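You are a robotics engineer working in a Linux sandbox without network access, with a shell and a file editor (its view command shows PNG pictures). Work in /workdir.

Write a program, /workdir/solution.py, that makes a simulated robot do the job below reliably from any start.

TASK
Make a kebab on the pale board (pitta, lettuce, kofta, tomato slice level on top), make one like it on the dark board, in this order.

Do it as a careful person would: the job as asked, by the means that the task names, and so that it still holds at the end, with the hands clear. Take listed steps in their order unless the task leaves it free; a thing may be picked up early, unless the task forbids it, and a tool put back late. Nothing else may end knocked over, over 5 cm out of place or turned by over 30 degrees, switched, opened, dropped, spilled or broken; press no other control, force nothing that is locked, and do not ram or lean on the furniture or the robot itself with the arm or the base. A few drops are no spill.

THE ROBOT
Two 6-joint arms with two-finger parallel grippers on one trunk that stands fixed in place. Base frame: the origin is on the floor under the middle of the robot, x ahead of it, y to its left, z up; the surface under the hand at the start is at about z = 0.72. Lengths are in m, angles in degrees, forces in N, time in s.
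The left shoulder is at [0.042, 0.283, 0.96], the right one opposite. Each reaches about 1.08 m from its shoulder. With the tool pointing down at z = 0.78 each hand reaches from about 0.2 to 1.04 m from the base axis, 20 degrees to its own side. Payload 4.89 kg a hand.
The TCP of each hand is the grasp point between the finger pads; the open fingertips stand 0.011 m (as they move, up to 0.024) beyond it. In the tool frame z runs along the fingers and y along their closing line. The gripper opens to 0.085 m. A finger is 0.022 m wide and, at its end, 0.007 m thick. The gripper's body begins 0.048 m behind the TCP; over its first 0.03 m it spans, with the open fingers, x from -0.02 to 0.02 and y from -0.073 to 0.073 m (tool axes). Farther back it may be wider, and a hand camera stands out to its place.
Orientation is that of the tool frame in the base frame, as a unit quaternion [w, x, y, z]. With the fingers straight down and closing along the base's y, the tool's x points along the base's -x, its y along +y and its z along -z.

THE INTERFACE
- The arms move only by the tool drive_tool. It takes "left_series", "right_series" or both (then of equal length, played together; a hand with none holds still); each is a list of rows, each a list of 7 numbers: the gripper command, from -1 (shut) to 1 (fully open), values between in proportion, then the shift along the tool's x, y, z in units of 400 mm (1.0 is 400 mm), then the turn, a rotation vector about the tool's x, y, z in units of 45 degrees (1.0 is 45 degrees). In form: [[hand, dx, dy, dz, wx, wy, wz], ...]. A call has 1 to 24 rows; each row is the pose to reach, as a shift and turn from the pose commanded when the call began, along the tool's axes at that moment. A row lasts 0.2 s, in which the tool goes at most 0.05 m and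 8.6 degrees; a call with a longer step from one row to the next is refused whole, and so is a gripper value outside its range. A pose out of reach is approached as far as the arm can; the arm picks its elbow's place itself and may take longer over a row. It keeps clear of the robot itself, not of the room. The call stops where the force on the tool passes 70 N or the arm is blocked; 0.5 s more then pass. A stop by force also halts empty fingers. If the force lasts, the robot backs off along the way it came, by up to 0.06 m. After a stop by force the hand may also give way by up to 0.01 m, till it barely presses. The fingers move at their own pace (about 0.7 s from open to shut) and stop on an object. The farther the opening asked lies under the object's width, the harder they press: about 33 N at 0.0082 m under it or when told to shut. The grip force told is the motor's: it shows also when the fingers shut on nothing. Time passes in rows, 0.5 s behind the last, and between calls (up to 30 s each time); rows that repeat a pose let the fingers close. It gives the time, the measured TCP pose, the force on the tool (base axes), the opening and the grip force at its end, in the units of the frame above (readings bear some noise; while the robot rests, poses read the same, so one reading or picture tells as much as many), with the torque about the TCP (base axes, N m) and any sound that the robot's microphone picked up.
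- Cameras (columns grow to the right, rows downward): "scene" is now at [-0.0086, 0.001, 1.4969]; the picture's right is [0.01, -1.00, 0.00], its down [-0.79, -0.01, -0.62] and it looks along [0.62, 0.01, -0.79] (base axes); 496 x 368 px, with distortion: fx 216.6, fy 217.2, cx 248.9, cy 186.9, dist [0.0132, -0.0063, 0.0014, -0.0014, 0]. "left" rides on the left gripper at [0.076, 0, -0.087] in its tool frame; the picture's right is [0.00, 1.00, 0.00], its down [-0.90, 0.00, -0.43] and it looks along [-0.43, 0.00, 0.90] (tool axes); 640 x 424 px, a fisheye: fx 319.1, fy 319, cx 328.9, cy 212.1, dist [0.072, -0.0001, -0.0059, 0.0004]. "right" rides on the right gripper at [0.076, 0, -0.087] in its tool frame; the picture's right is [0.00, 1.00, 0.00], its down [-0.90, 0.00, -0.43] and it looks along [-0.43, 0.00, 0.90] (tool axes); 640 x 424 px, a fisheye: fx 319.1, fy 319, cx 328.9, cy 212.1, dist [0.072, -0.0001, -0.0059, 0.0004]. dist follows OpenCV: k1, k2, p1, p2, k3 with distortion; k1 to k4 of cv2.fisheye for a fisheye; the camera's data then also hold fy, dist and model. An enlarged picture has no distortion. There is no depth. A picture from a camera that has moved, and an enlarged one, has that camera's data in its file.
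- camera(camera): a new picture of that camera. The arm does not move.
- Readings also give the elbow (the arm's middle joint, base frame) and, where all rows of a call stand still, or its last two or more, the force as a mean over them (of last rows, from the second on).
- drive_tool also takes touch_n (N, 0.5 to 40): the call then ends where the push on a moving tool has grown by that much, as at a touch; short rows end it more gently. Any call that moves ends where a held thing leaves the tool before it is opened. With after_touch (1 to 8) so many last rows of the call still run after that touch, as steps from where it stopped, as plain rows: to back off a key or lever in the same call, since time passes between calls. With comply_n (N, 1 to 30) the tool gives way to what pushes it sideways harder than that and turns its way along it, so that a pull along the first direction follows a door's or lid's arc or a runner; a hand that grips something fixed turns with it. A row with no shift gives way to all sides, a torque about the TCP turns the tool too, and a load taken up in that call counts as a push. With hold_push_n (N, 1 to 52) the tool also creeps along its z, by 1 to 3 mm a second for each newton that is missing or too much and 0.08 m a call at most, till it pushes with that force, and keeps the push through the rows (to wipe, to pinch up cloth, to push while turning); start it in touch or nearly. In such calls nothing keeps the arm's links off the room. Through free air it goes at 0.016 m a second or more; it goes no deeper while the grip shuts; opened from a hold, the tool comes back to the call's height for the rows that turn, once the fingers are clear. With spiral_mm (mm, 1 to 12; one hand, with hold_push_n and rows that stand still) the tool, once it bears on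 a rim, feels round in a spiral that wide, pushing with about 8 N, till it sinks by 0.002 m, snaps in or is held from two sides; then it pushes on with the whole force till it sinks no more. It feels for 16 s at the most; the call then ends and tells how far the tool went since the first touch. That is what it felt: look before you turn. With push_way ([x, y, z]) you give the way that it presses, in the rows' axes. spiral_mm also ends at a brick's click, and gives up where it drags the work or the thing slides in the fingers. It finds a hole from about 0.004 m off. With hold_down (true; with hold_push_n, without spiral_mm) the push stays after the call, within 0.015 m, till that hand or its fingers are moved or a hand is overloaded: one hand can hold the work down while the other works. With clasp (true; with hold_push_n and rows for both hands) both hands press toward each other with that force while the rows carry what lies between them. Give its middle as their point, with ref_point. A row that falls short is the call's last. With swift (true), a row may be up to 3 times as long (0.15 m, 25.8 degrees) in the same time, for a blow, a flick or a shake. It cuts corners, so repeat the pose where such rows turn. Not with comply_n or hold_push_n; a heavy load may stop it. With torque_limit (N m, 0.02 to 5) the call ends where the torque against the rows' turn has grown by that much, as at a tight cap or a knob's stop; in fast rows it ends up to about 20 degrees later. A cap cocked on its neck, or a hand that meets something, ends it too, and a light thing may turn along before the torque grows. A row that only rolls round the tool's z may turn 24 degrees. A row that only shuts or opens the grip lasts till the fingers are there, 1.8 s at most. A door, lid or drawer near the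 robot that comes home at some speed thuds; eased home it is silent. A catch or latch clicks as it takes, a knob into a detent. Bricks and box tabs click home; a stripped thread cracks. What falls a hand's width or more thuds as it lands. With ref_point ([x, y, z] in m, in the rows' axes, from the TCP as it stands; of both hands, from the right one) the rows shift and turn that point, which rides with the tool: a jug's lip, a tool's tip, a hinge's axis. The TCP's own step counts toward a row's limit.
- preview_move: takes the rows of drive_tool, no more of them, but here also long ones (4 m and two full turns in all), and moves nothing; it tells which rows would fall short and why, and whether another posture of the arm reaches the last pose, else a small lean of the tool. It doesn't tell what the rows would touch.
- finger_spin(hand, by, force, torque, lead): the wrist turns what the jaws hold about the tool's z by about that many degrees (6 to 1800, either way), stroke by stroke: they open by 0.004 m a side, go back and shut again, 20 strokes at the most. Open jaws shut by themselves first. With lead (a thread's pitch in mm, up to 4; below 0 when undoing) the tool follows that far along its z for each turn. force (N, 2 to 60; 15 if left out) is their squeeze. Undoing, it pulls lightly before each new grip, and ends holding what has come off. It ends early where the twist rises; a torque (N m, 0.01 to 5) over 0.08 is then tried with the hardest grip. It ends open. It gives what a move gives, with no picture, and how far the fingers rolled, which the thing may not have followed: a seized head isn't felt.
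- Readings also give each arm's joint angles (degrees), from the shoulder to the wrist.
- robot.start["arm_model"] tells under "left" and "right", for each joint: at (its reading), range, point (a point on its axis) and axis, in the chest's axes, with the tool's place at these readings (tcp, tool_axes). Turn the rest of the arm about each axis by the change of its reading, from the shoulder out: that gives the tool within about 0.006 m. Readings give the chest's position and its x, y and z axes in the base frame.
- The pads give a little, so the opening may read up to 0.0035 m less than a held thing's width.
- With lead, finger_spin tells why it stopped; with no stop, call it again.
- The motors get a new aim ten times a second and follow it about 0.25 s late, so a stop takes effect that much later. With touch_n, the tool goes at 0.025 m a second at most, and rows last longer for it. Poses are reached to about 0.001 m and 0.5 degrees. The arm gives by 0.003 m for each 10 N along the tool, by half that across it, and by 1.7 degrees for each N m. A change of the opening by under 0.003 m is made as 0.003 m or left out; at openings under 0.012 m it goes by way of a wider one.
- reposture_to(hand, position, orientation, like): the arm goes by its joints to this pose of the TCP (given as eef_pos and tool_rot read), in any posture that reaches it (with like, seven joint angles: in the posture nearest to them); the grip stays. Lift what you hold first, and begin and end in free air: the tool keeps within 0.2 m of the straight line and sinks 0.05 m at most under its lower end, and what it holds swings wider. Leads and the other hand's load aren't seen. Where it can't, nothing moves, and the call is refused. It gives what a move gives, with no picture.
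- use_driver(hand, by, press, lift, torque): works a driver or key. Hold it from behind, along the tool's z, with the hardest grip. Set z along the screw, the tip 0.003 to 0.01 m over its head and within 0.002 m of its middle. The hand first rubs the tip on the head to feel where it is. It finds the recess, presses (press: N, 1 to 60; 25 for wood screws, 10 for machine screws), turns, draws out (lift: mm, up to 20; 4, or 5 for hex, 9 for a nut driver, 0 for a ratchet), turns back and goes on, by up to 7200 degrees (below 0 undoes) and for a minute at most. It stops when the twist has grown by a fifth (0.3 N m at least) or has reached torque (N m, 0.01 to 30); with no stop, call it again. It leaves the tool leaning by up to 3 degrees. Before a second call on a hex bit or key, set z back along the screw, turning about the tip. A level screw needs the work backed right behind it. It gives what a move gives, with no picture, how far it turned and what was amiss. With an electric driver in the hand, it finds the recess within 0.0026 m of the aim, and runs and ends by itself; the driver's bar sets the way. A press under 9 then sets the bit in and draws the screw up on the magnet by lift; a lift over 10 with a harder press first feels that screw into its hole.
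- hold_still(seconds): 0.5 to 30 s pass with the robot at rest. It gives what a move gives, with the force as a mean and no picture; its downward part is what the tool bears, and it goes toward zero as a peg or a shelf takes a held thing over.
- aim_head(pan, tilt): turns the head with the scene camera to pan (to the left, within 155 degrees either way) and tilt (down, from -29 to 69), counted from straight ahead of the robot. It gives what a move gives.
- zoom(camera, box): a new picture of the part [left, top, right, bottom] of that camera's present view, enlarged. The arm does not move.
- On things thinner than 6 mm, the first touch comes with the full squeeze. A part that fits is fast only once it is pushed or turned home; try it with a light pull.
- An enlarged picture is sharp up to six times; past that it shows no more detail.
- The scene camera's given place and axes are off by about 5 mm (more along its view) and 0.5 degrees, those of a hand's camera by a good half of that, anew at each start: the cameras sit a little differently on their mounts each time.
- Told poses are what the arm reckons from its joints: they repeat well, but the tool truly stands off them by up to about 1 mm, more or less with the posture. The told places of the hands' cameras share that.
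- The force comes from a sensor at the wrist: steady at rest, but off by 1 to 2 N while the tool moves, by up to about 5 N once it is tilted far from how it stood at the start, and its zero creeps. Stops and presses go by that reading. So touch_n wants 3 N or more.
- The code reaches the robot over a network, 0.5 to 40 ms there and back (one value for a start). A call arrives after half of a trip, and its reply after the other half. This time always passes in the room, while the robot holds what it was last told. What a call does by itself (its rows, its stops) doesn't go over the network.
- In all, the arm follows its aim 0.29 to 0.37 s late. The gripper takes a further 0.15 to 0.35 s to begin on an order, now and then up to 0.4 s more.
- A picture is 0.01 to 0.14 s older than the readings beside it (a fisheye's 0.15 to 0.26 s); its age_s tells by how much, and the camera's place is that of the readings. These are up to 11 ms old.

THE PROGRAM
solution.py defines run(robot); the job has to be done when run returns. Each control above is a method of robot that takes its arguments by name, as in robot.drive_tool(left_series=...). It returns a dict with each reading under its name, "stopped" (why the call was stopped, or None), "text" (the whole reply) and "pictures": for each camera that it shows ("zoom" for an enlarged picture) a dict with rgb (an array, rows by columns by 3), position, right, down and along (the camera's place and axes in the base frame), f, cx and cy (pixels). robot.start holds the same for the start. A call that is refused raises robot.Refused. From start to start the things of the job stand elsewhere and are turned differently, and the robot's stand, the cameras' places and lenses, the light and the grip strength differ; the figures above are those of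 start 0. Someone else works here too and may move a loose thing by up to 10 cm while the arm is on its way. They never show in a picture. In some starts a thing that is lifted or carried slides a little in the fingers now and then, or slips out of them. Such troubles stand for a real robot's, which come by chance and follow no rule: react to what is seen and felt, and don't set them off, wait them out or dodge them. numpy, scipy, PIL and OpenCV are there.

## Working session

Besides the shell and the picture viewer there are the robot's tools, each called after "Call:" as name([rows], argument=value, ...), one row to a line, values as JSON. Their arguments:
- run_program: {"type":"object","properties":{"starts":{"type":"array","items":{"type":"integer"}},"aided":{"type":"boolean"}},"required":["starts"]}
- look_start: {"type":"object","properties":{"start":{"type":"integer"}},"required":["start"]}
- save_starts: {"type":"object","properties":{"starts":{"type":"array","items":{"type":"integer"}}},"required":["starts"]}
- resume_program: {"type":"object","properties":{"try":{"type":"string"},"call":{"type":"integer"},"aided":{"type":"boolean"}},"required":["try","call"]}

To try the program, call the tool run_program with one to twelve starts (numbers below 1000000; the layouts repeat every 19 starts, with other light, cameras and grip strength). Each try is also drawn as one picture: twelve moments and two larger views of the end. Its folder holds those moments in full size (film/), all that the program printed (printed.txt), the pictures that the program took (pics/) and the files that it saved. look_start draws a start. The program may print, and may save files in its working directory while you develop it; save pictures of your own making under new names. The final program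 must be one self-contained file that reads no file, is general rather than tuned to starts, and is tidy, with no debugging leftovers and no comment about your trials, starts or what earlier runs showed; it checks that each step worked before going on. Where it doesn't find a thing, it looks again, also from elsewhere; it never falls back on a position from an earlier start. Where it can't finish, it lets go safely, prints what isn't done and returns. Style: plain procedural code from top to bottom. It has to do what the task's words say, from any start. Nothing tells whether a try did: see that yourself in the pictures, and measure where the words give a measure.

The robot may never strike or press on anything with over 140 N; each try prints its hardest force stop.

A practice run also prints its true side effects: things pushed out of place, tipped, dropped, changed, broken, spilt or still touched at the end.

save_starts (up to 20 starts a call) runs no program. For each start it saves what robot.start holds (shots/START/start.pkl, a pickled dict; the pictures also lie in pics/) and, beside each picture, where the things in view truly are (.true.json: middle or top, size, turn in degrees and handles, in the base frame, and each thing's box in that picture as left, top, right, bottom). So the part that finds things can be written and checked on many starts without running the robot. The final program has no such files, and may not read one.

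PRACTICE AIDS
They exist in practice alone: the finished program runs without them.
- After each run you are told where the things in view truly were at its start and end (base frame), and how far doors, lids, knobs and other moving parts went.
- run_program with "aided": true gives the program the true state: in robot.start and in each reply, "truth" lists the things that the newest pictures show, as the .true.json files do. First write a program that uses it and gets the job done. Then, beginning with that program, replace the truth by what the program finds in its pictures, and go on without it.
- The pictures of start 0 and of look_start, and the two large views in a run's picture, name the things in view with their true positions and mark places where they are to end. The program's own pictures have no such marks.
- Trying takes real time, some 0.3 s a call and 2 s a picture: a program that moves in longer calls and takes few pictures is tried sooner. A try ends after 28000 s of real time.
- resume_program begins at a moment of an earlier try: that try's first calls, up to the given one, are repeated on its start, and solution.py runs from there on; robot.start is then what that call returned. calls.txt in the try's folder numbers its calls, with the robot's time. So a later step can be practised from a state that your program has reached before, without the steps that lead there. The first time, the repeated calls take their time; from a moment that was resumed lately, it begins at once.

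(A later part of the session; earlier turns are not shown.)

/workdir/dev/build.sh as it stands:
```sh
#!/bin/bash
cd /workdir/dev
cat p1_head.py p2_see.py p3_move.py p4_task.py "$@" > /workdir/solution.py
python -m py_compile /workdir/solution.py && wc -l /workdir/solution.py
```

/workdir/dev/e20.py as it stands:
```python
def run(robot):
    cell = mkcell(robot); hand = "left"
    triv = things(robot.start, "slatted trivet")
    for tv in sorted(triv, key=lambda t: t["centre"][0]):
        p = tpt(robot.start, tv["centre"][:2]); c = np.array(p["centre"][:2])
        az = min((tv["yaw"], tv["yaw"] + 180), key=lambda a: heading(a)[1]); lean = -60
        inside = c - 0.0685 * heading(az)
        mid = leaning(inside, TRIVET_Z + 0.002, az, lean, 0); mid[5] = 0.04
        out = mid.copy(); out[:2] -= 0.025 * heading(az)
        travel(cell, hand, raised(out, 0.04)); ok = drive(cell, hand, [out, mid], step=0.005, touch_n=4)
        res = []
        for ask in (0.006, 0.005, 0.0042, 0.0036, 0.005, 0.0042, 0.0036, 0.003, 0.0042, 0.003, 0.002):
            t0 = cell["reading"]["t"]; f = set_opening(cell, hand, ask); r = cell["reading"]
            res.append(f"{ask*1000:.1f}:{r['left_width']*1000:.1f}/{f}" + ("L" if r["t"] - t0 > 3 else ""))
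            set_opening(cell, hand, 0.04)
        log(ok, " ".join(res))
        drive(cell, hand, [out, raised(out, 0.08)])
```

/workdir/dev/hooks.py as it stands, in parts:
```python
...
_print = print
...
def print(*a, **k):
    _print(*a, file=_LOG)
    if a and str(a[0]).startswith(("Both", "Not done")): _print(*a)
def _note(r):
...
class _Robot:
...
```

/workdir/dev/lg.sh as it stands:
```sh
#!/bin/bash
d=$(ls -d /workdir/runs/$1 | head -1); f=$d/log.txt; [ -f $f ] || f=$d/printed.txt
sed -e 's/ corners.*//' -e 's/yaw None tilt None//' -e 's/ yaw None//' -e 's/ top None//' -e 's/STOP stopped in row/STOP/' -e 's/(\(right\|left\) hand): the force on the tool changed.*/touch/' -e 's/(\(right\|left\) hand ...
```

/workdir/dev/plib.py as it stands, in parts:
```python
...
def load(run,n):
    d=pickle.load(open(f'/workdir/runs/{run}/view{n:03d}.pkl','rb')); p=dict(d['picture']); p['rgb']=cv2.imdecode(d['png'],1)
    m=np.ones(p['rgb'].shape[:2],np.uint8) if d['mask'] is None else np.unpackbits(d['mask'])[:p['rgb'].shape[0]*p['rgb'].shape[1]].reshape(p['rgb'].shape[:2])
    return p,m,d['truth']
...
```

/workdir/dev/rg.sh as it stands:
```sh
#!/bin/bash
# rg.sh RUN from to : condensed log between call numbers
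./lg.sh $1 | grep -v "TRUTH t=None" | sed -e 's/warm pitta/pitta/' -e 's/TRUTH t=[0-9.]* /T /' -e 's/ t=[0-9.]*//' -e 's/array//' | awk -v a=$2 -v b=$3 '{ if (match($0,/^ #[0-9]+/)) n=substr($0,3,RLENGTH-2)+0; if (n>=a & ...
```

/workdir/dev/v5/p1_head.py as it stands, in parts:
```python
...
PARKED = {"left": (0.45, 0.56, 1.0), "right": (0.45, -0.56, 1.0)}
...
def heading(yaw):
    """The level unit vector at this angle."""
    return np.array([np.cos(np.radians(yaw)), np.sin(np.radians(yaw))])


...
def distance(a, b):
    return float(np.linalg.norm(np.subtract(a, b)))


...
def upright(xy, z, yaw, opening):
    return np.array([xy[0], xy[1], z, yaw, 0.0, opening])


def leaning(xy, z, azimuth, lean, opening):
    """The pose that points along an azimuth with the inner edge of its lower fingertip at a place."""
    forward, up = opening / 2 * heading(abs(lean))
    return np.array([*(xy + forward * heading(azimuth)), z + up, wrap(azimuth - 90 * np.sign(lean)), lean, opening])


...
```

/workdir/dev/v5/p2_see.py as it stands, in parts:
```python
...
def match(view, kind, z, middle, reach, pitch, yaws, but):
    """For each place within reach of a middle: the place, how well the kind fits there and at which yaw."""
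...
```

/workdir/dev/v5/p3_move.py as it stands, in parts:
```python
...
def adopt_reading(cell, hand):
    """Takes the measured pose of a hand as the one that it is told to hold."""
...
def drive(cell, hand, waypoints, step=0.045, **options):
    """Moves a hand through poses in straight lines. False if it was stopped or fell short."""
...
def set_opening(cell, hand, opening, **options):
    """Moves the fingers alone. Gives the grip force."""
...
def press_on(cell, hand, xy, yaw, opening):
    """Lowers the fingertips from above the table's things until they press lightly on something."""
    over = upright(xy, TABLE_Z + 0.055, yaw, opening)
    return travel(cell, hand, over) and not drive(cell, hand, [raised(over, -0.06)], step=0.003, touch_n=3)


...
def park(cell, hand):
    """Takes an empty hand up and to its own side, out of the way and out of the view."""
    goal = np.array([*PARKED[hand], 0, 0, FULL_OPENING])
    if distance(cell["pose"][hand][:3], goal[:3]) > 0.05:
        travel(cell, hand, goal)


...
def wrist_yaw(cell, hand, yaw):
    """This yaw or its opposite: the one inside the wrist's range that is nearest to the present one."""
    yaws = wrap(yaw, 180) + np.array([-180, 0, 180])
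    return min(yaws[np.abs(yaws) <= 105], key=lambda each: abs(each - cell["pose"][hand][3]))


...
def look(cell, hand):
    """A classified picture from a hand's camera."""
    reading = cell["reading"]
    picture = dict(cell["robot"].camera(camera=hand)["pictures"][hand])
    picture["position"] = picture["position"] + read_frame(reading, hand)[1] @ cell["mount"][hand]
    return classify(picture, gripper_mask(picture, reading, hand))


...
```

```bash
cd /workdir/runs; grep -h "^R \|^U " 034_*/log.txt 2>/dev/null | cut -c1-110 | awk '{print}' | wc -l; for d in 034_*; do f=$d/log.txt; [ -f $f ] || f=$d/printed.txt; grep -h "HOOKED\|^U \|DROPPED" $f | sed "s/^/$d /" | cut -c1-120; done; cat 034_*/printed.txt | grep -c "^R "; for d in 022_* 023_* 024_* 025_* 027_* 032_* 033_*; do echo == $d; head -c 700 $d/printed.txt; done
```

```text
78
034_start10 R 0 -0 16.2 -6.6 51 0.7520 0 0.3 34.0 0.3 34.0 0.3 33.8  22 0.808 HOOKED
034_start10 U reclose 0.758
034_start13 R 4 -0 16.7 -7.1 55 0.7536 0 0.9 33.9 0.3 34.2 0.3 34.3  34 0.805 HOOKED
034_start13 U reclose 0.797
034_start13 U shake 0.805
034_start13 U reclose2 0.798
034_start15 R 8 -2 9.4 2.0 63 0.7499 0 0.8 28.9 0.8 29.6 0.8 28.9  43 0.811 HOOKED
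034_start15 U reclose 0.804
034_start15 U shake 0.763
034_start18 R 5 -2 11.8 3.0 53 0.7534 0 0.4 17.4 0.4 17.8 0.0 17.5  45 0.815 HOOKED
034_start18 U reclose 0.757
034_start3 R 5 -4 9.3 6.2 61 0.7506 1 1.3 8.4 2.0 0.0  DROPPED
034_start6 R 1 -3 15.3 -2.4 57 0.7522 0 1.2 14.3 1.2 14.0 1.2 14.4  41 0.818 HOOKED
034_start6 U reclose 0.757
034_start8 R 7 5 10.3 -6.0 52 0.7503 0 2.1 5.0 2.1 0.1  DROPPED
034_start8 R 0 1 11.5 -7.8 63 0.7529 1 1.7 4.5 2.1 0.1  DROPPED
0
== 022_start14
True
over FL [-0.4, 0.2, 1.0] FR [-0.3, 0.5, 0.2] w 0.0003 26.4 Rz 0.7881 ([0.581, 0.166, 0.742], 0.759) 
touch FL [-0.1, 0.2, 0.8] FR [0.1, 0.0, 1.2] w 0.0003 25.9 Rz 0.7648 ([0.581, 0.166, 0.742], 0.759) stopped in row 8 (right hand): the force on the tool changed by as much as was asked; the commanded pose now lies on the row's line, as far along as the tool got
hold FL [-0.2, 0.0, 1.0] FR [0.0, -0.1, 2.0] w 0.0003 26.1 Rz 0.7646 ([0.581, 0.166, 0.742], 0.759) 
open FL [0.5, 0.5, 0.9] FR [0.1, 0.2, 4.4] w 0.0221 0.0 Rz 0.7637 ([0.581, 0.165, 0.743], 0.762) 
back1 FL [-0.5, -0.2, 1.1] FR [0.1, -0.2, 4.1] w 0.0221 0.1 Rz 0.7637 ([0.582, 0.167, 0.743], 0.761) 
back2 FL [-0.1, -0.5, 0.7] FR [== 023_start14
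True
over FL [0.2, 0.0, 1.1] FR [-0.4, 0.4, 0.2] w 0.0003 25.7 Rz 0.7884 ([0.581, 0.166, 0.742], 0.759) 
touch FL [0.4, 0.2, 1.4] FR [0.1, 0.3, 1.2] w 0.0003 25.8 Rz 0.7652 ([0.581, 0.166, 0.742], 0.759) stopped in row 9 (right hand):
hold FL [0.3, 0.0, 1.1] FR [0.0, 0.2, 2.8] w 0.0003 25.3 Rz 0.7642 ([0.581, 0.166, 0.742], 0.759) 
open FL [0.3, 0.0, 1.5] FR [-0.6, 0.0, 5.6] w 0.0221 0.1 Rz 0.7636 ([0.581, 0.165, 0.743], 0.762) 
back1 FL [-0.3, 0.0, 0.7] FR [-0.6, 0.3, 5.4] w 0.0221 0.1 Rz 0.7636 ([0.582, 0.168, 0.743], 0.76) 
back2 FL [-0.9, -0.7, 0.5] FR [-0.8, 0.5, 5.6] w 0.0221 0.0 Rz 0.7636 ([0.584, 0.172, 0.743], 0.761) 
back3 FL [-0.7, -1.1, 0.9] FR [-0.7, 0.4, 5.7] w 0.0221 0.1 Rz 0.== 024_start14
in FL [-0.8, 0.6, 0.9] w 0.0525 0.0 ([0.64, 0.43, 0.751], 0.755) 
34 FL [-0.5, 0.0, 1.1] w 0.0344 0.1 ([0.64, 0.43, 0.751], 0.755) 
16 FL [-0.4, 0.2, 0.7] w 0.0163 0.1 ([0.64, 0.43, 0.751], 0.757) 
sq FL [-0.1, 0.2, 1.8] w 0.0008 26.6 ([0.64, 0.431, 0.752], 0.767) 
up FL [-1.2, 0.5, 0.7] w 0.0008 25.8 ([0.64, 0.431, 0.758], 0.79) 
open FL [-1.0, 0.9, 0.5] w 0.0301 0.0 ([0.638, 0.432, 0.752], 0.761) 
== 025_start14
True
True
in FL [-1.9, 1.2, 1.4] w 0.0445 0.0 ([0.64, 0.43, 0.751], 0.755) 
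28 FL [-1.4, 0.5, 1.6] w 0.0285 0.1 ([0.64, 0.43, 0.751], 0.755) 
14 FL [-1.7, 0.6, 1.3] w 0.0144 0.1 ([0.64, 0.429, 0.752], 0.76) 
sq FL [-1.9, 0.1, 3.4] w 0.0008 26.4 ([0.64, 0.429, 0.752], 0.763) 
up FL [-1.6, 1.2, 1.2] w 0.0008 26.3 ([0.64, 0.43, 0.759], 0.791) 
open FL [-1.8, 1.6, 1.4] w 0.0301 0.1 ([0.64, 0.431, 0.754], 0.779) 
== 027_start14
True False
in t 15.9 FL [-0.3, -0.2, 1.5] w 0.0755 0.1 ([0.641, 0.43, 0.751], 0.755) stopped in row 9 (left hand): 
0.04 t 18.2 FL [-4.2, -1.9, 19.8] w 0.0376 4.8 ([0.641, 0.429, 0.751], 0.756) 
0.025 t 19.6 FL [-4.7, -1.5, 22.0] w 0.0232 4.5 ([0.64, 0.429, 0.752], 0.767) 
0.018 t 21.4 FL [-3.0, -1.9, 22.7] w 0.0144 1.5 ([0.64, 0.429, 0.752], 0.769) 
0.014 t 22.2 FL [-3.7, -1.4, 22.9] w 0.0144 1.1 ([0.64, 0.429, 0.752], 0.769) 
0.01 t 23.4 FL [-5.4, -1.0, 23.7] w 0.0077 2.8 ([0.641, 0.428, 0.752], 0.768) 
hang t 26.7 FL [-0.6, -0.8, -0.9] w 0.0067 0.7 ([0.641, 0.393, 0.867], 0.984) 
hold t 36.8 FL [-0.7, -0.4, -1.1] w 0.0067 0.1 ([0.64, 0.392, 0.865], 0.984) 
== 032_start14
True 
open [1.0, 3.2, -2.2] ([0.581, 0.165, 0.743], 0.762) 
back1 [-1.7, 1.2, 1.1] ([0.582, 0.168, 0.745], 0.771) 
back2 [-1.6, 0.1, 1.6] ([0.581, 0.167, 0.741], 0.749) 
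back3 [-1.4, 0.4, 1.6] ([0.581, 0.167, 0.741], 0.749) 
back4 [-2.3, 1.2, 1.6] ([0.581, 0.167, 0.741], 0.748) 
back5 [-2.0, 1.2, 1.4] ([0.581, 0.167, 0.741], 0.748) 
back6 [-1.6, 1.5, 0.7] ([0.581, 0.167, 0.741], 0.748) 
back7 [-1.8, 1.2, 1.0] ([0.581, 0.167, 0.741], 0.748) 
back8 [-1.9, 1.3, 1.1] ([0.581, 0.167, 0.741], 0.748) 
Rup [-2.0, 1.3, 1.0] ([0.581, 0.167, 0.741], 0.748) 
([0.581, 0.167, 0.741], 0.748)
== 033_start15
True 
open [2.1, -0.7, -1.8] ([0.563, 0.096, 0.743], 0.757) 
back1 [-0.2, -1.7, 0.6] ([0.566, 0.097, 0.744], 0.765) 
back2 [0.0, -1.8, -0.2] ([0.566, 0.097, 0.744], 0.765) 
back3 [-0.7, -2.2, -0.6] ([0.566, 0.097, 0.744], 0.765) 
back4 [-1.0, -2.5, 0.0] ([0.566, 0.098, 0.744], 0.765) 
back5 [-0.8, -2.6, 0.3] ([0.566, 0.098, 0.744], 0.766) 
back6 [-0.6, -2.3, 0.0] ([0.566, 0.098, 0.744], 0.766) 
back7 [-0.8, -2.2, 0.3] ([0.566, 0.098, 0.744], 0.767) 
back8 [-0.7, -1.9, 0.5] ([0.567, 0.098, 0.744], 0.767) 
Rup [-0.5, -1.6, 0.5] ([0.574, 0.101, 0.745], 0.768) 
([0.574, 0.101, 0.745], 0.768)
```

```bash
cd /workdir/runs; sed -n 8,26p ../dev/e22.py | cut -c1-190; for d in 029_* 030_* 031_*; do f=$d/log.txt; [ -f $f ] || f=$d/printed.txt; grep -h " off " $f | head -5 | sed "s/^/$d /" | cut -c1-130; done; sed -n 8,17p ../dev/e20.py | cut -c1-200; head -c 1500 028_start7/printed.txt; head -c 1200 026_start7/printed.txt
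```

```text
        if distance(cell["axis"][hand], tc) > 0.8: continue
        p = tpt(robot.start, tc); c = np.array(p["centre"][:2])
        for n in range(5):
            relax, hl = VARS[k % len(VARS)]; k += 1
            off = offset_from({"xy": tc, "yaw": az}, c)
            if abs(off[1]) > 0.015 or not -0.018 < off[0] < 0.007: log("OFF", off); break
            inside = c - (0.0685 + max(0, off[0])) * heading(az)
            mid = leaning(inside, TRIVET_Z + 0.002, az, -60, 0); mid[5] = 0.04
            out = mid.copy(); out[:2] -= 0.025 * heading(az)
            travel(cell, hand, raised(out, 0.04)); ok = drive(cell, hand, [out, mid], step=0.005, touch_n=4)
            def rd(): r = cell["reading"]; return f"{r['left_width']*1000:.1f}/{r['left_grip_force']} "
            f = set_opening(cell, hand, relax); s = f"{relax} {hl} off {off[0]*1000:.0f}: " + rd()
            if f > 6: set_opening(cell, hand, 0.0066); s += "RELAX " + rd()
            start = cell["pose"][hand].copy()
            drive(cell, hand, [raised(start, 0.001), raised(start, 0.002), raised(start, 0.003)]); s += rd()
            fw = np.array([*heading(az), 0, 0, 0, 0])
            arc = [raised(start + 0.135 * (1 - co) * fw, 0.15 * si) for co, si in heading(np.arange(15, 76, 15)).T]
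            hang = leaning(start[:2] + 0.09 * fw[:2], HANG_Z, az, -max(hl, 0.01), 0); hang[5] = start[5]
            drive(cell, hand, arc + [hang], step=0.03); s += rd()
030_start10 0.0038 40 off -0: 0.7/34.1 0.7/34.9 0.7/34.6 0.7/34.5 c 0.867 0.7/34.7  | drag 2 top 0.755 
030_start10 0.0045 0 off 4: 0.7/34.3 0.3/34.2 0.3/33.8 0.3/34.3 c 0.859 0.3/33.7  | drag 2 top 0.755 
030_start10 0.0038 40 off 0: 1.3/23.6 1.3/23.1 0.7/23.1 0.7/23.1 c 0.863 0.7/23.6  | drag 3 top 0.755 
030_start10 0.0045 0 off 5: 0.3/33.4 0.3/33.9 0.3/33.9 0.3/33.9 c 0.856 0.3/33.9  | drag 2 top 0.755 
030_start13 0.0045 40 off -0: 3.1/2.0 2.8/1.7 2.8/0.7 2.8/1.8 c 0.854 3.1/2.3  | drag 4 top 0.755 
030_start13 0.0045 0 off 0: 0.9/34.4 0.9/34.3 0.9/34.7 0.9/34.6 c 0.861 0.9/34.4  | drag 2 top 0.755 
030_start13 0.0045 40 off 5: 0.3/34.1 0.3/33.8 0.3/34.7 0.9/34.1 c 0.86 0.9/34.1  | drag 22 top 0.806 HOOKED
030_start15 0.0045 40 off -1: 3.6/1.1 3.1/1.4 3.1/0.9 3.1/0.7 c 0.852 3.1/1.1  | drag 3 top 0.756 
030_start15 0.0045 0 off 1: 1.3/29.4 0.8/29.5 0.8/29.1 0.8/28.7 c 0.861 0.8/28.7  | drag 2 top 0.755 
030_start15 0.0045 40 off 4: 0.8/29.1 0.8/28.8 0.8/28.4 0.8/28.1 c 0.86 0.8/28.9  | drag 2 top 0.755 
030_start15 0.0038 40 off 6: 0.8/29.0 0.8/28.9 0.8/28.4 0.8/28.9 c 0.856 0.8/29.6  | drag 3 top 0.755 
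030_start16 0.0038 40 off -1: 3.7/1.5 3.7/0.3 3.7/1.1 3.3/1.2 c 0.852 3.7/1.3  | drag 4 top 0.756 
030_start16 0.0045 40 off 1: 1.1/23.6 1.1/23.6 0.7/23.9 0.7/23.5 c 0.863 0.7/23.4  | drag 1 top 0.755 
030_start16 0.0038 40 off 4: 0.7/24.5 0.7/24.6 0.7/24.4 0.7/24.7 c 0.859 0.7/24.3  | drag 2 top 0.755 
030_start16 0.0045 0 off 4: 0.7/24.1 0.7/23.3 0.7/24.0 0.7/24.0 c 0.858 0.7/23.8  | drag 2 top 0.755 
030_start7 0.0038 40 off -1: 1.7/12.9 1.3/12.6 1.3/12.8 1.3/12.2 c 0.862 1.3/12.8  | drag 2 top 0.755 
030_start7 0.0045 0 off 6: 1.3/15.6 0.7/14.7 0.7/15.5 0.7/14.7 c 0.852 0.7/14.8  | drag 3 top 0.756 
030_start7 0.0038 40 off 1: 1.7/15.0 1.3/15.0 1.3/14.7 1.3/14.3 c 0.861 1.3/14.7  | drag 9 top 0.755 
030_start7 0.0045 0 off -5: 1.7/14.0 1.3/13.4 1.3/14.2 1.3/14.0 c 0.861 1.3/13.5  | drag 2 top 0.755 
030_start7 0.0045 40 off 4: 1.3/14.1 1.3/14.1 1.3/13.5 1.3/13.3 c 0.856 1.3/14.1  | drag 3 top 0.755 
030_start9 0.0045 40 off -1: 3.6/1.8 3.3/1.1 3.3/0.5 3.3/0.6 c 0.853 3.6/1.1  | drag 4 top 0.756 
030_start9 0.0045 0 off 1: 2.7/5.4 2.4/4.4 1.5/3.5 1.5/3.2 c 0.855 2.1/4.4  | drag 2 top 0.755 
031_start10 0.0056 40 off -0: 2.0/10.6 RELAX 5.9/0.1 5.9/0.1 5.9/0.1 5.9/0.0  DROPPED
031_start10 0.006 60 off 0: 2.0/12.5 RELAX 5.9/0.4 5.9/0.1 5.9/0.6 5.9/0.6 c 0.85 5.9/0.1  | drag 0 top 0.752 
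031_start13 0.006 40 off -0: 1.2/29.0 RELAX 5.9/0.3 5.9/0.0 5.9/0.0 5.9/0.1  DROPPED
031_start13 0.0056 40 off 0: 1.2/23.7 RELAX 5.9/0.0 5.9/0.1 5.9/0.1 5.9/0.2  DROPPED
031_start15 0.006 40 off -1: 6.8/0.5 6.8/0.1 6.5/0.0 6.5/0.0  DROPPED
031_start15 0.0056 40 off 1: 4.7/1.2 4.4/0.5 4.7/0.6 4.4/0.7 c 0.848 5.2/0.0  | drag 0 top 0.756 
031_start16 0.0056 40 off -1: 4.1/0.7 3.7/1.3 3.7/0.5 3.7/1.1 c 0.851 3.7/1.4  | drag 3 top 0.755 
031_start16 0.006 60 off 2: 5.9/0.6 5.9/0.1 5.9/0.5 5.9/0.1  DROPPED
031_start16 0.006 40 off 1: 5.9/0.0 5.9/0.0 5.9/0.1 5.9/0.1  DROPPED
031_start7 0.0056 40 off -1: 1.7/13.0 RELAX 5.9/0.2 5.9/0.0 5.9/0.1 5.9/0.1  DROPPED
031_start7 0.006 60 off 1: 2.0/12.9 RELAX 5.9/0.2 5.9/0.1 5.9/0.2 5.9/0.1  DROPPED
031_start9 0.006 40 off -1: 1.2/15.8 RELAX 6.0/0.1 6.0/0.1 6.0/0.1 6.0/0.0  DROPPED
031_start9 0.0056 40 off 1: 1.5/16.8 RELAX 6.0/0.3 6.0/0.1 6.0/0.1 6.0/0.0  DROPPED
        mid = leaning(inside, TRIVET_Z + 0.002, az, lean, 0); mid[5] = 0.04
        out = mid.copy(); out[:2] -= 0.025 * heading(az)
        travel(cell, hand, raised(out, 0.04)); ok = drive(cell, hand, [out, mid], step=0.005, touch_n=4)
        res = []
        for ask in (0.006, 0.005, 0.0042, 0.0036, 0.005, 0.0042, 0.0036, 0.003, 0.0042, 0.003, 0.002):
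            t0 = cell["reading"]["t"]; f = set_opening(cell, hand, ask); r = cell["reading"]
            res.append(f"{ask*1000:.1f}:{r['left_width']*1000:.1f}/{f}" + ("L" if r["t"] - t0 > 3 else ""))
            set_opening(cell, hand, 0.04)
        log(ok, " ".join(res))
        drive(cell, hand, [out, raised(out, 0.08)])
```

```bash
cd /workdir/dev; cat > cl.py <<'E'
import re,glob,pickle,cv2,numpy as np,sys
items=[]
for d in sorted(glob.glob('/workdir/runs/042_*')):
    L=open(d+'/log.txt').read().split('\n'); n=0; sp=''
    for l in L:
        m=re.match(r'\s+#(\d+) t=[\d.]+ camera',l)
        if m: n=int(m[1]); k=n
        m=re.match(r'\s+#(\d+) t=None camera',l)
        if m: n=int(m[1])
        if l.startswith(' spot:'): sp=l
        if l.startswith(' clings'): items.append((d,n,sp,l))
ims=[]
for d,n,sp,l in items[:24]:
    print(d[-8:],n,sp[:90],l)
    im=cv2.imdecode(pickle.load(open(f'{d}/view{n:03d}.pkl','rb'))['png'],1)[...,::-1]
    im=cv2.resize(im[90:400,90:560],(260,171),interpolation=cv2.INTER_AREA).copy(); cv2.putText(im,d[-2:]+' '+str(n),(3,14),0,.5,(0,255,255),1); ims.append(im)
while len(ims)%6: ims.append(ims[0]*0)
cv2.imwrite('/tmp/a.png',np.vstack([np.hstack(ims[i:i+6]) for i in range(0,len(ims),6)]))
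E
python cl.py
```

```text
_start19 25  spot: pitta [0.61   0.1601] yaw 88 z 0.7380 fit 0.66 | err [-1.  -5.9] true z 0.742 yaw N  clings: False
_start19 106  spot: pitta [ 0.4795 -0.0592] yaw 163 z 0.7380 fit 0.60 | err [ 7.5 -2.2] true z 0.741 ya  clings: False
_start20 28  spot: pitta [0.4285 0.2157] yaw 155 z 0.7380 fit 0.60 | err [-7.5  4.7] true z 0.743 yaw   clings: False
_start20 112  spot: HEAP [ 0.4761 -0.0161] area 0.0071  clings: False
_start22 25  spot: pitta [0.4913 0.0299] yaw 83 z 0.7380 fit 0.62 | err [-1.7 -5.1] true z 0.741 yaw N  clings: False
_start22 119  spot: None  clings: False
_start22 153  spot: pitta [ 0.5418 -0.2454] yaw 5 z 0.7380 fit 0.68 | err [-3.2  1.6] true z 0.741 yaw   clings: False
_start23 25  spot: pitta [0.6186 0.1875] yaw 169 z 0.7380 fit 0.58 | err [ 4.6 -3.5] true z 0.742 yaw   clings: False
_start23 220  spot: pitta [ 0.4743 -0.0274] yaw 17 z 0.7380 fit 0.67 | err [-2.7  1.6] true z 0.741 yaw  clings: False
_start25 25  spot: pitta [0.5493 0.188 ] yaw 74 z 0.7380 fit 0.53 | err [-4.7 -9. ] true z 0.741 yaw N  clings: False
_start25 98  spot: pitta [ 0.5837 -0.0679] yaw 81 z 0.7380 fit 0.72 | err [-3.3 -0.9] true z 0.741 yaw  clings: False
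_start26 25  spot: pitta [0.5001 0.2442] yaw 45 z 0.7380 fit 0.49 | err [ 0.1 -8.8] true z 0.756 yaw N  clings: False
_start26 44  spot: None  clings: False
_start27 25  spot: pitta [0.5672 0.0908] yaw 83 z 0.7380 fit 0.56 | err [ -2.8 -12.2] true z 0.749 yaw  clings: False
_start27 104  spot: pitta [ 0.4473 -0.1665] yaw 98 z 0.7380 fit 0.62 | err [ 0.3 -5.5] true z 0.741 yaw  clings: False
_start28 25  spot: pitta [ 0.3842 -0.0222] yaw 97 z 0.7380 fit 0.63 | err [-0.8 -1.2] true z 0.741 yaw  clings: False
_start28 106  spot: pitta [ 0.5604 -0.2021] yaw 96 z 0.7380 fit 0.68 | err [-2.6 -4.1] true z 0.741 yaw  clings: False
_start29 25  spot: pitta [0.6059 0.186 ] yaw 127 z 0.7380 fit 0.53 | err [0.9 3. ] true z 0.741 yaw No  clings: False
_start29 98  spot: pitta [ 0.6032 -0.0823] yaw 157 z 0.7380 fit 0.57 | err [ 6.2 -3.3] true z 0.741 ya  clings: False
_start34 25  spot: pitta [0.5495 0.0957] yaw 14 z 0.7380 fit 0.59 | err [-6.5  0.7] true z 0.742 yaw N  clings: False
_start34 98  spot: pitta [ 0.6211 -0.1149] yaw 90 z 0.7380 fit 0.67 | err [-1.9 -0.9] true z 0.741 yaw  clings: False
_start35 25  spot: HEAP [0.5769 0.1715] area 0.0122  clings: False
_start35 100  spot: pitta [ 0.5438 -0.0658] yaw 90 z 0.7380 fit 0.68 | err [-0.2 -3.8] true z 0.741 yaw  clings: False
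_start36 25  spot: HEAP [0.6184 0.0612] area 0.0125  clings: False
```

View /tmp/a.png

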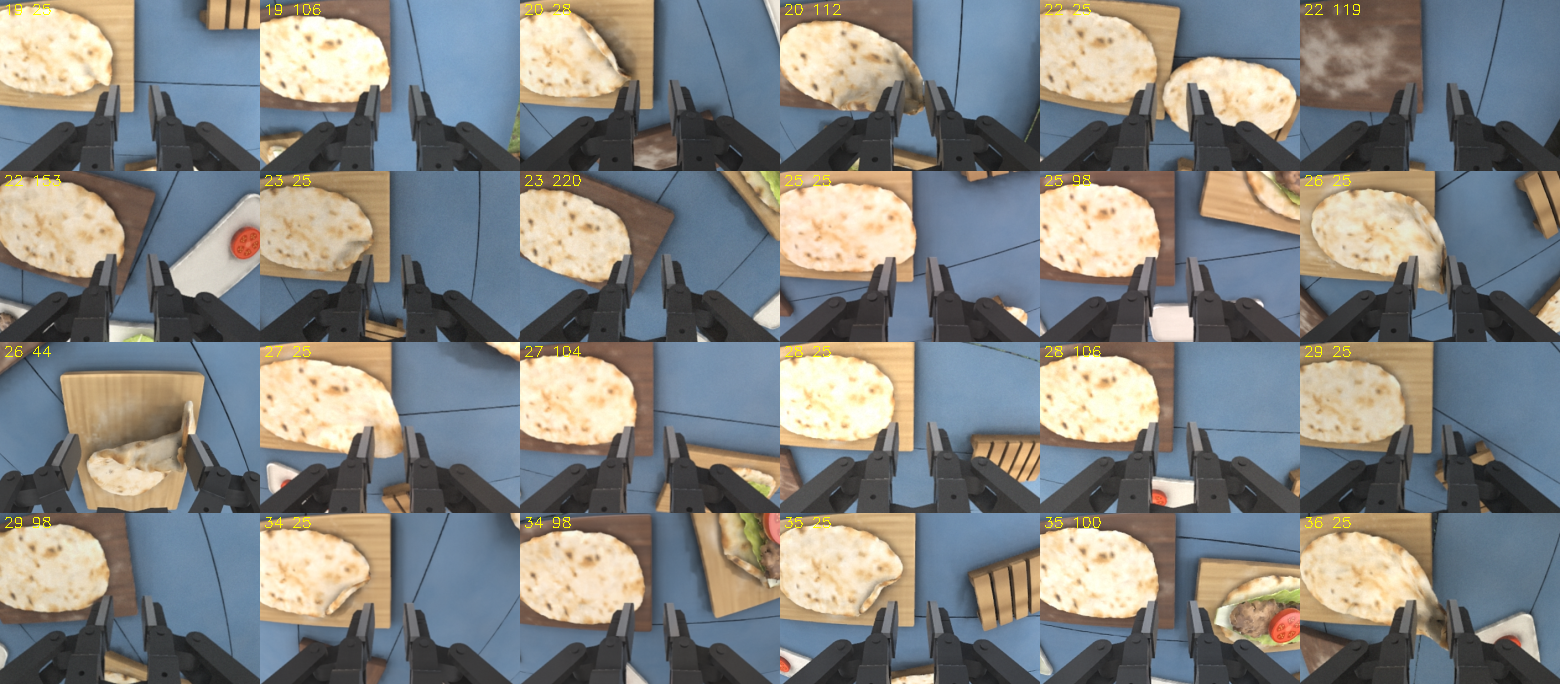

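```bash
cd /workdir/dev; ./rg.sh 042_start27 20 28 20; ./rg.sh 042_start20 106 116 24; cat > e29.py <<'E'

def mkcell(robot):
    start = robot.start; _note(start); R = _Robot(robot)
    cell = {"robot": R, "reading": start, "axis": {}, "pose": {}, "frame": {}, "mount": {}, "stock": {"pitta": []}, "stacks": {}}
    for hand in PARKED:
        cell["pose"][hand] = upright((0, 0), 0, 0, max(0.003, start[hand + "_width"])); adopt_reading(cell, hand)
        cell["axis"][hand] = np.array([0.06, 0.42 if hand == "left" else -0.42]); cell["mount"][hand] = np.zeros(3)
    return cell
def pit(cell, hand, xy):
    T = cell["robot"].camera(camera=hand)["truth"]; T = T["things"] if isinstance(T, dict) else T
    t = min([t for t in T if t["name"] == "warm pitta"], key=lambda t: distance(t["centre"][:2], xy), default=None)
    return t and (t["centre"], t["top_z"])
def run(robot):
    cell = mkcell(robot); hand = "left"; other = "right"
    low = cell["pose"][hand].copy(); az = low[3] + 90 * np.sign(low[4])
    _print("before", low.round(3), pit(cell, hand, low[:2]))
    xy = low[:2] + 0.065 * heading(az)
    _print(press_on(cell, other, xy, wrist_yaw(cell, other, az), 0.03))
    set_opening(cell, other, 0.03, hold_push_n=5, hold_down=True)
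    drive(cell, hand, [leaning(low[:2], low[2], az, low[4], 0.022)])
    for k in range(1, 5):
        ok = drive(cell, hand, [leaning(low[:2] - 0.015 * k * heading(az), low[2] + 0.004, az, low[4], 0.022)], step=0.008)
        r = cell["reading"]; _print(k, ok, r["left_eef_pos"], r["left_force"], r["right_force"], pit(cell, hand, low[:2]))
    pose = cell["pose"][hand]
    drive(cell, hand, [upright(pose[:2], pose[2] + 0.045, pose[3], pose[5])]); r = cell["reading"]
    _print("up", r["left_force"], pit(cell, hand, low[:2])); look(cell, hand)
    park(cell, other)
    _print("end", pit(cell, hand, low[:2])); look(cell, hand)
E
./build.sh hooks.py e29.py
```

```text
 #20 l x3 p [0.559, 0.0057, 0.9793] w 0.002 gf 1.6 
 T pitta [0.556, 0.013, 0.851] top 0.971
 #21 l x15 p [0.5741, 0.172, 0.763] w 0.0029 gf 2.6 
 T pitta [0.566, 0.082, 0.742] top 0.757
 #22 l x1 p [0.5727, 0.1638, 0.7688] w 0.022 gf 0.2 
 #23 l x5 p [0.5766, 0.2035, 0.7729] w 0.022 gf 0.0 
 T pitta [0.566, 0.086, 0.741] top 0.747
 #24 l x6 p [0.5756, 0.1885, 0.824] w 0.022 gf 0.0 
 T pitta [0.57, 0.103, 0.749] top 0.8
 spot: pitta [0.5672 0.0908] yaw 83 z 0.7380 fit 0.56 | err [ -2.8 -12.2] tz 0.749
 clings: False
 #26 l x5 p [0.5959, 0.0796, 0.8892] w 0.0851 gf 0.0 
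 T pitta [0.574, 0.108, 0.741] top 0.745
 spot: pitta [0.5707 0.1025] yaw 80 z 0.7380 fit 0.64 | err [-3.3 -5.5] tz 0.741
 #28 l x3 p [0.566, 0.0833, 0.7938] w 0.0605 gf 0.0 
 #107 l x3 p [0.5402, -0.02, 0.9782] w 0.0003 gf 35.1 
 T pitta [0.56, -0.02, 0.857] top 0.972
 #108 l x21 p [0.3716, -0.0141, 0.7643] w 0.0003 gf 34.9 
 T pitta [0.465, -0.013, 0.743] top 0.762
 #109 l x1 p [0.3801, -0.0137, 0.7681] w 0.0221 gf 0.1 
 #110 l x5 p [0.3399, -0.0123, 0.7729] w 0.0221 gf 0.1 
 T pitta [0.439, -0.011, 0.746] top 0.78
 #111 l x6 p [0.3554, -0.0132, 0.8227] w 0.0221 gf 0.0 
 T pitta [0.432, -0.01, 0.755] top 0.811
 spot: HEAP [ 0.4761 -0.0161] area 0.0071
 bread_on_fingers: False
 clings: False
 #113 l x5 p [0.4633, 0.0134, 0.8883] w 0.0851 gf 0.0 
 T pitta [0.511, 0.01, 0.792] top 0.89
 spot: HEAP [ 0.5202 -0.0043] area 0.0060
 #115 l x2 p [0.5136, 0.0254, 0.8901] w 0.0851 gf 0.0 
 T pitta [0.529, 0.042, 0.737] top 0.746
 spot: pitta [0.5296 0.0336] yaw 67 z 0.7380 fit 0.68 | err [ 0.6 -8.4] tz 0.737
1150 /workdir/solution.py
```

Call:
resume_program(try="042_start36", call=21, aided=true)

```text
start 36: the program ran to its end; ended at 54 s after 19 calls; force stops 0; side effects: warm pitta is still touched; picture: runs/043_start36/film.png
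truly, at the start (base frame, m): warm pitta middle [0.568, 0.327, 0.751]; warm pitta middle [0.81, 0.268, 0.751]; cos lettuce leaf middle [0.717, -0.449, 0.732], turned -97.0 degrees; cos lettuce leaf middle [0.815, -0.461, 0.732], turned -97.0 degrees; lamb kofta middle [0.564, -0.433, 0.734]; lamb kofta middle [0.635, -0.444, 0.733]; tomato slice middle [0.831, -0.029, 0.729]; tomato slice middle [0.875, -0.092, 0.729]; pale board middle [0.599, 0.062, 0.729], turned 8.0 degrees; dark board middle [0.559, -0.156, 0.729], turned 84.0 degrees; white fillings tray middle [0.694, -0.447, 0.726], turned -97.0 degrees; slatted trivet middle [0.568, 0.326, 0.734], turned -103.0 degrees; slatted trivet middle [0.81, 0.268, 0.734], turned -124.0 degrees
truly, at the end (base frame, m): warm pitta middle [0.615, 0.066, 0.752]; warm pitta middle [0.81, 0.268, 0.751]; lamb kofta middle [0.564, -0.433, 0.734]; tomato slice middle [0.831, -0.029, 0.729]; pale board middle [0.599, 0.062, 0.729], turned 8.0 degrees; dark board middle [0.559, -0.156, 0.729], turned 84.0 degrees; white tomato dish middle [0.853, -0.061, 0.724], turned -55.0 degrees; slatted trivet middle [0.81, 0.268, 0.734], turned -124.0 degrees; slatted trivet middle [0.568, 0.326, 0.734], turned -103.0 degrees
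before [  0.671   0.071   0.745 -82.14  -40.329   0.003] ([0.602, 0.066, 0.743], 0.761)
True
1 True [0.6925, 0.0745, 0.7733] [-1.9, 0.7, 0.8] [-0.9, 0.2, 3.9] ([0.606, 0.065, 0.744], 0.767)
2 True [0.7069, 0.0769, 0.7734] [-2.0, 0.7, 0.6] [-0.3, 0.3, 4.4] ([0.609, 0.066, 0.743], 0.768)
3 True [0.7214, 0.0792, 0.7738] [-2.0, 1.4, 1.3] [-0.5, 0.6, 4.6] ([0.612, 0.066, 0.744], 0.768)
4 True [0.7364, 0.0811, 0.7738] [-2.3, 0.9, 1.5] [-0.4, 0.7, 4.4] ([0.616, 0.067, 0.744], 0.768)
up [-1.0, 0.2, -1.0] ([0.615, 0.066, 0.752], 0.808)
end ([0.615, 0.066, 0.752], 0.808)
```

Call:
resume_program(try="042_start26", call=21, aided=true)

```text
start 26: the program ran to its end; ended at 62 s after 21 calls; force stops 0; side effects: warm pitta is still touched; picture: runs/044_start26/film.png
truly, at the start (base frame, m): warm pitta middle [0.573, 0.475, 0.751]; warm pitta middle [0.762, 0.42, 0.751]; cos lettuce leaf middle [0.714, -0.296, 0.732], turned -92.0 degrees; cos lettuce leaf middle [0.813, -0.299, 0.732], turned -92.0 degrees; lamb kofta middle [0.56, -0.294, 0.734]; lamb kofta middle [0.632, -0.299, 0.733]; tomato slice middle [0.779, 0.096, 0.729]; tomato slice middle [0.792, 0.021, 0.729]; pale board middle [0.475, 0.214, 0.729], turned -125.0 degrees; dark board middle [0.517, -0.028, 0.729], turned 169.0 degrees; white fillings tray middle [0.691, -0.297, 0.726], turned -92.0 degrees; slatted trivet middle [0.573, 0.474, 0.734], turned -90.0 degrees; white tomato dish middle [0.786, 0.059, 0.724], turned -80.0 degrees; slatted trivet middle [0.762, 0.421, 0.734], turned -61.0 degrees
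truly, at the end (base frame, m): warm pitta middle [0.515, 0.274, 0.756]; warm pitta middle [0.762, 0.42, 0.751]; cos lettuce leaf middle [0.714, -0.296, 0.732], turned -92.0 degrees; cos lettuce leaf middle [0.813, -0.299, 0.732], turned -92.0 degrees; lamb kofta middle [0.56, -0.294, 0.734]; lamb kofta middle [0.632, -0.299, 0.733]; tomato slice middle [0.779, 0.096, 0.729]; tomato slice middle [0.792, 0.021, 0.729]; pale board middle [0.475, 0.214, 0.729], turned -125.0 degrees; dark board middle [0.517, -0.028, 0.729], turned 169.0 degrees; slatted trivet middle [0.573, 0.474, 0.734], turned -90.0 degrees; slatted trivet middle [0.762, 0.421, 0.734], turned -61.0 degrees; white tomato dish middle [0.786, 0.059, 0.724], turned -80.0 degrees
before [  0.516   0.272   0.744 -35.075 -40.014   0.003] ([0.473, 0.216, 0.743], 0.756)
True
1 True [0.5283, 0.2903, 0.7733] [0.5, -0.2, -3.8] [0.2, 0.3, 4.2] ([0.475, 0.218, 0.743], 0.757)
2 True [0.5368, 0.3028, 0.7734] [0.4, -0.1, -3.8] [0.2, -0.2, 4.5] ([0.477, 0.221, 0.743], 0.757)
3 True [0.5451, 0.3147, 0.7732] [0.5, 0.0, -4.1] [0.1, 0.1, 4.4] ([0.479, 0.224, 0.743], 0.756)
4 True [0.5539, 0.3271, 0.7734] [0.1, -0.3, -3.9] [0.3, 0.2, 4.4] ([0.481, 0.227, 0.743], 0.756)
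up [-0.5, -0.7, -0.8] ([0.482, 0.228, 0.754], 0.809)
end ([0.515, 0.274, 0.756], 0.809)
```

```bash
cd /workdir/dev; ls ../runs/043_start36/*.pkl ../runs/044_start26/*.pkl; python - <<'E'
import pickle, cv2, numpy as np, glob
ims=[]
for run in ('043_start36','044_start26'):
    f=sorted(glob.glob(f'/workdir/runs/{run}/view*.pkl'))[0]
    im=cv2.imdecode(pickle.load(open(f,'rb'))['png'],1)[...,::-1]
    ims.append(cv2.resize(im[120:400,130:470],None,fx=2.2,fy=2.2,interpolation=cv2.INTER_CUBIC))
cv2.imwrite('/tmp/a.png',np.hstack(ims))
E
```

```text
../runs/043_start36/view016.pkl
../runs/043_start36/view019.pkl
../runs/044_start26/view017.pkl
../runs/044_start26/view021.pkl
```

View /tmp/a.png

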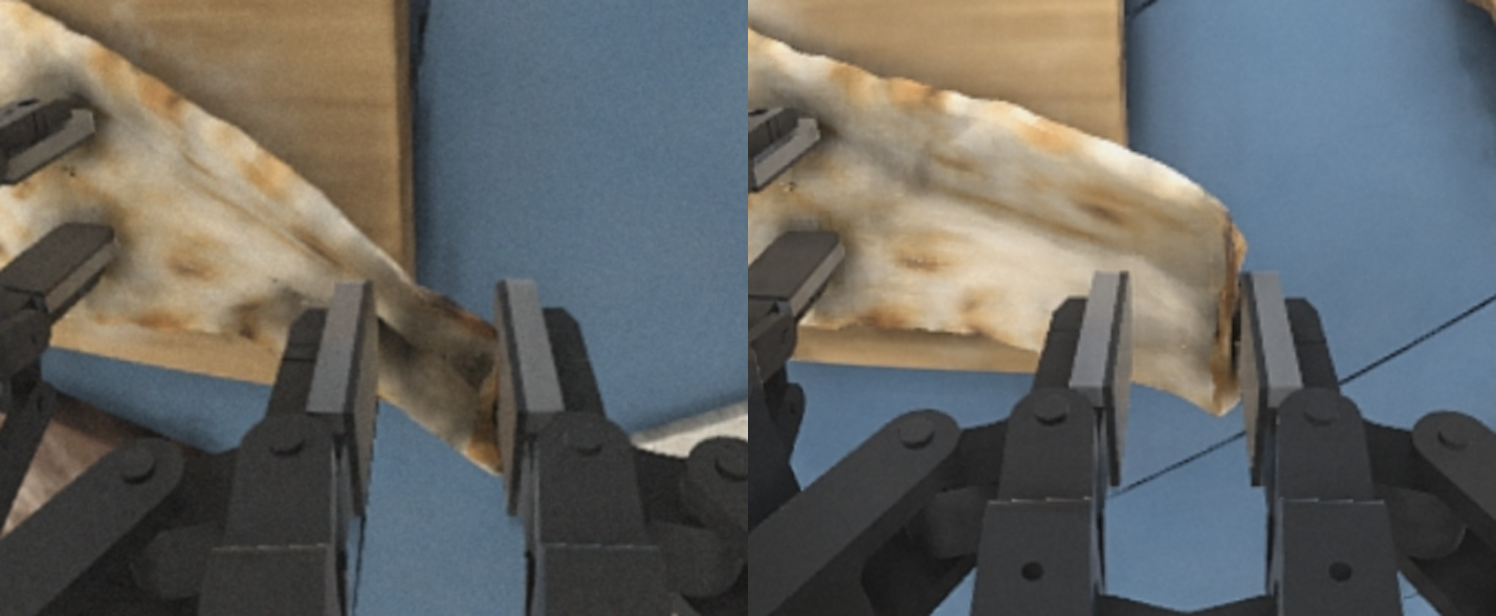

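```bash
cd /workdir/runs; for d in 028_*; do grep -h "^True\|^False\|6.0:" $d/log.txt $d/printed.txt 2>/dev/null | sort -u | cut -c1-170 | sed "s/^/$d /"; done; for d in 034_start10 034_start13 034_start15 034_start18 034_start6 030_start13; do echo $d $(wc -l < $d/calls.txt); tail -12 $d/calls.txt | cut -c1-40 | tr '\n' ';' ; echo; done
```

```text
034_start10 21
10 21.3 s drive_tool;11 23.0 s drive_tool;12 23.0 s camera;13 25.2 s drive_tool;14 27.3 s drive_tool;15 29.3 s drive_tool;16 32.4 s drive_tool;17 33.5 s drive_tool;18 37.1 s drive_tool;19 38.6 s drive_tool;20 40.2 s drive_tool;21 41.3 s drive_tool;
034_start13 59
48 98.5 s drive_tool;49 100.0 s drive_tool;50 101.7 s drive_tool;51 102.8 s drive_tool;52 104.1 s drive_tool;53 105.8 s drive_tool;54 105.9 s camera;55 108.0 s drive_tool;56 108.0 s camera;57 109.5 s drive_tool;58 111.1 s drive_tool;59 111.1 s camera;
034_start15 101
90 190.6 s drive_tool;91 194.1 s drive_tool;92 195.3 s drive_tool;93 200.2 s drive_tool;94 201.8 s drive_tool;95 203.4 s drive_tool;96 204.5 s drive_tool;97 206.0 s drive_tool;98 207.7 s drive_tool;99 207.7 s camera;100 209.7 s drive_tool;101 209.7 s camera;
034_start18 79
68 134.8 s drive_tool;69 136.4 s drive_tool;70 137.4 s drive_tool;71 138.4 s drive_tool;72 140.5 s drive_tool;73 142.1 s drive_tool;74 145.3 s drive_tool;75 146.4 s drive_tool;76 151.2 s drive_tool;77 152.6 s drive_tool;78 154.2 s drive_tool;79 155.3 s drive_tool;
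034_start6 61
50 103.7 s drive_tool;51 105.4 s drive_tool;52 107.5 s drive_tool;53 109.1 s drive_tool;54 110.7 s drive_tool;55 116.4 s drive_tool;56 119.7 s drive_tool;57 120.8 s drive_tool;58 124.6 s drive_tool;59 126.2 s drive_tool;60 127.9 s drive_tool;61 129.0 s drive_tool;
030_start13 40
29 79.1 s drive_tool;30 80.4 s drive_tool;31 83.8 s drive_tool;32 89.9 s drive_tool;33 93.4 s hold_still;34 93.4 s camera;35 94.7 s drive_tool;36 99.3 s drive_tool;37 100.9 s drive_tool;38 102.4 s drive_tool;39 103.5 s drive_tool;40 105.3 s drive_tool;
```

```bash
cd /workdir/runs; for d in 028_start7 028_start10 028_start13 028_start15; do ls $d | grep -v pkl | tr '\n' ' '; cat $d/*.txt | grep -a ":[0-9.]*/" | cut -c1-190; done; cat ../dev/xlib.py | head -30; sed -n 1,8p ../dev/e20.py | cut -c1-160; head -3 034_start10/calls.txt
```

```text
calls.txt film film.png log.txt pics printed.txt solution.py calls.txt film film.png log.txt pics printed.txt solution.py calls.txt film film.png log.txt pics printed.txt solution.py calls.txt film film.png log.txt pics printed.txt solution.py import time
_LOG = open("log.txt", "w", buffering=1)
def log(*a): print(*a, file=_LOG)
def mkcell(robot):
    start = robot.start
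    cell = {"robot": robot, "reading": start, "axis": {}, "pose": {}, "frame": {}, "mount": {}, "stock": {}, "stacks": {}}
    for hand in PARKED:
        cell["pose"][hand] = upright((0, 0), 0, 0, start[hand+"_width"])
        adopt_reading(cell, hand)
        cell["axis"][hand] = np.add(start["chest position"], start["arm_model"][hand]["point"][0])[:2]
        if "pictures" in start and hand in start["pictures"]: cell["mount"][hand] = mount_error(start, hand)
        else: cell["mount"][hand] = np.zeros(3)
    return cell
def things(r, name):
    T = r.get("truth") or []; T = T["things"] if isinstance(T, dict) else T
    return [t for t in T if name in t["name"]]
def tp(r, xy):
    T = things(r, "warm pitta")
    t = min(T, key=lambda t: distance(t["centre"][:2], xy)) if T else None
    return t and (t["centre"], t["top_z"])
def zoomon(robot, cam, p, half=55):
    pic = robot.camera(camera=cam)["pictures"][cam]
    u, v = project(pic, np.array([p]))[0]
    u = np.clip(u, half * 1.5, 639 - half * 1.5); v = np.clip(v, half, 423 - half)
    robot.zoom(camera=cam, box=[int(u - half * 1.5), int(v - half), int(u + half * 1.5), int(v + half)])
def tpt(r, xy):
    T = things(r, "warm pitta")
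    return min(T, key=lambda t: distance(t["centre"][:2], xy)) if T else None
def run(robot):
    cell = mkcell(robot); hand = "left"
    triv = things(robot.start, "slatted trivet")
    for tv in sorted(triv, key=lambda t: t["centre"][0]):
        p = tpt(robot.start, tv["centre"][:2]); c = np.array(p["centre"][:2])
        az = min((tv["yaw"], tv["yaw"] + 180), key=lambda a: heading(a)[1]); lean = -60
        inside = c - 0.0685 * heading(az)
        mid = leaning(inside, TRIVET_Z + 0.002, az, lean, 0); mid[5] = 0.04
1 3.2 s drive_tool
2 5.3 s drive_tool
3 7.7 s drive_tool
```

```bash
cd /workdir/runs; for d in 028_start7 028_start10 028_start13 028_start15 029_start10; do head -c 500 $d/log.txt; echo; done; for d in 034_start10 034_start13 034_start15 034_start18 034_start6; do grep -n camera $d/calls.txt | tr '\n' ' '; echo; done
```

```text
in 0.025 ask 0.012 floor 0.7486 Fz 3.6 gf 0.9 | w 0.0092 gf 1.7 dt 1.3 | hang w 0.0116 gf 0.0 top 0.764 c 0.734 DROPPED
GONE
in 0.015 ask 0.01 floor 0.7490 Fz 4.0 gf 1.2 | w 0.0076 gf 2.7 dt 1.3 | hang w 0.0069 gf 1.1 top 0.971 c 0.886 | off [-11.  23.] top 0.825 HOOKED

in 0.035 ask 0.008 floor 0.7485 Fz 4.9 gf 2.5 | w 0.0 gf 6.7 dt 1.7 | hang w 0.0 gf 6.7 top 0.961 c 0.863 | off [13. -1.] top 0.756 
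in 0.015 ask 0.01 floor 0.7461 Fz 6.7 gf 0.2 | w 0.0079 gf 0.3 dt 1.3 | hang w 0.0079 gf 1.4 top 0.979 c 0.907 | off [-31.   3.] top 0.759 
GONE
in 0.035 ask 0.01 floor 0.7488 Fz 2.6 gf 1.5 | w 0.0079 gf 1.6 dt 1.2 | hang w 0.0076 gf 0.0 top 0.987 c 0.87 | off [3. 8.] top 0.755 
GONE

in 0.035 ask 0.008 floor 0.7482 Fz 4.9 gf 1.5 | w 0.0031 gf 9.9 dt 1.5 | hang w 0.0028 gf 9.3 top 0.968 c 0.901 | off [ 7. -2.] top 0.755 
in 0.015 ask 0.01 floor 0.7438 Fz 9.3 gf 0.0 | w 0.0087 gf 0.3 dt 1.3 | hang w 0.0087 gf 0.8 top 0.987 c 0.881 | off [-38.   0.] top 0.757 
in 0.025 ask 0.008 floor 0.7201 Fz -0.2 gf 0.4 | w 0.0081 gf 0.9 dt 1.3 | hang w 0.0081 gf 0.9 top 0.987 c 0.93 | off [-28.  -6.] top 0.765 
GONE
in 0.015 ask 0.008 floor 0.7479 Fz 2.9 gf 1.0 | w 0.004 gf 4.6 dt 1.3 | han
in 0.035 ask 0.01 floor 0.7488 Fz 4.6 gf 1.7 | w 0.0088 gf 2.2 dt 1.3 | hang w 0.0083 gf 0.0 top 0.958 c 0.852 | off [23.  1.] top 0.757 
in 0.015 ask 0.008 floor 0.7460 Fz 5.9 gf 2.1 | w 0.0036 gf 6.4 dt 1.3 | hang w 0.0036 gf 6.8 top 0.978 c 0.902 | off [-19.   3.] top 0.758 
GONE
in 0.025 ask 0.012 floor 0.7476 Fz 4.7 gf 2.1 | w 0.0099 gf 2.0 dt 1.2 | hang w 0.0125 gf 0.0 top 0.757 c 0.748 DROPPED
in 0.035 ask 0.008 floor 0.7459 Fz 9.8 gf 2.8 | w 0.0057 gf 7.0 dt 1.5 | hang w 0.0047 gf 6.6 to
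True 6.0:5.9/0.5 5.0:0.7/33.5 4.2:0.7/34.8 3.6:0.7/34.0 5.0:0.7/34.1 4.2:0.7/34.3 3.6:0.7/33.9 3.0:0.7/34.3 4.2:0.7/34.6 3.0:0.7/34.3 2.0:0.7/35.0
True 6.0:5.9/0.9 5.0:3.3/3.2L 4.2:0.7/34.1 3.6:0.7/34.5 5.0:0.7/33.7 4.2:0.7/34.4 3.6:0.7/34.6 3.0:0.7/33.6 4.2:0.7/34.6 3.0:0.7/34.0 2.0:0.7/33.6

12:12 23.0 s camera 
54:54 105.9 s camera 56:56 108.0 s camera 59:59 111.1 s camera 
99:99 207.7 s camera 101:101 209.7 s camera 
59:59 115.0 s camera 
21:21 41.6 s camera 
```

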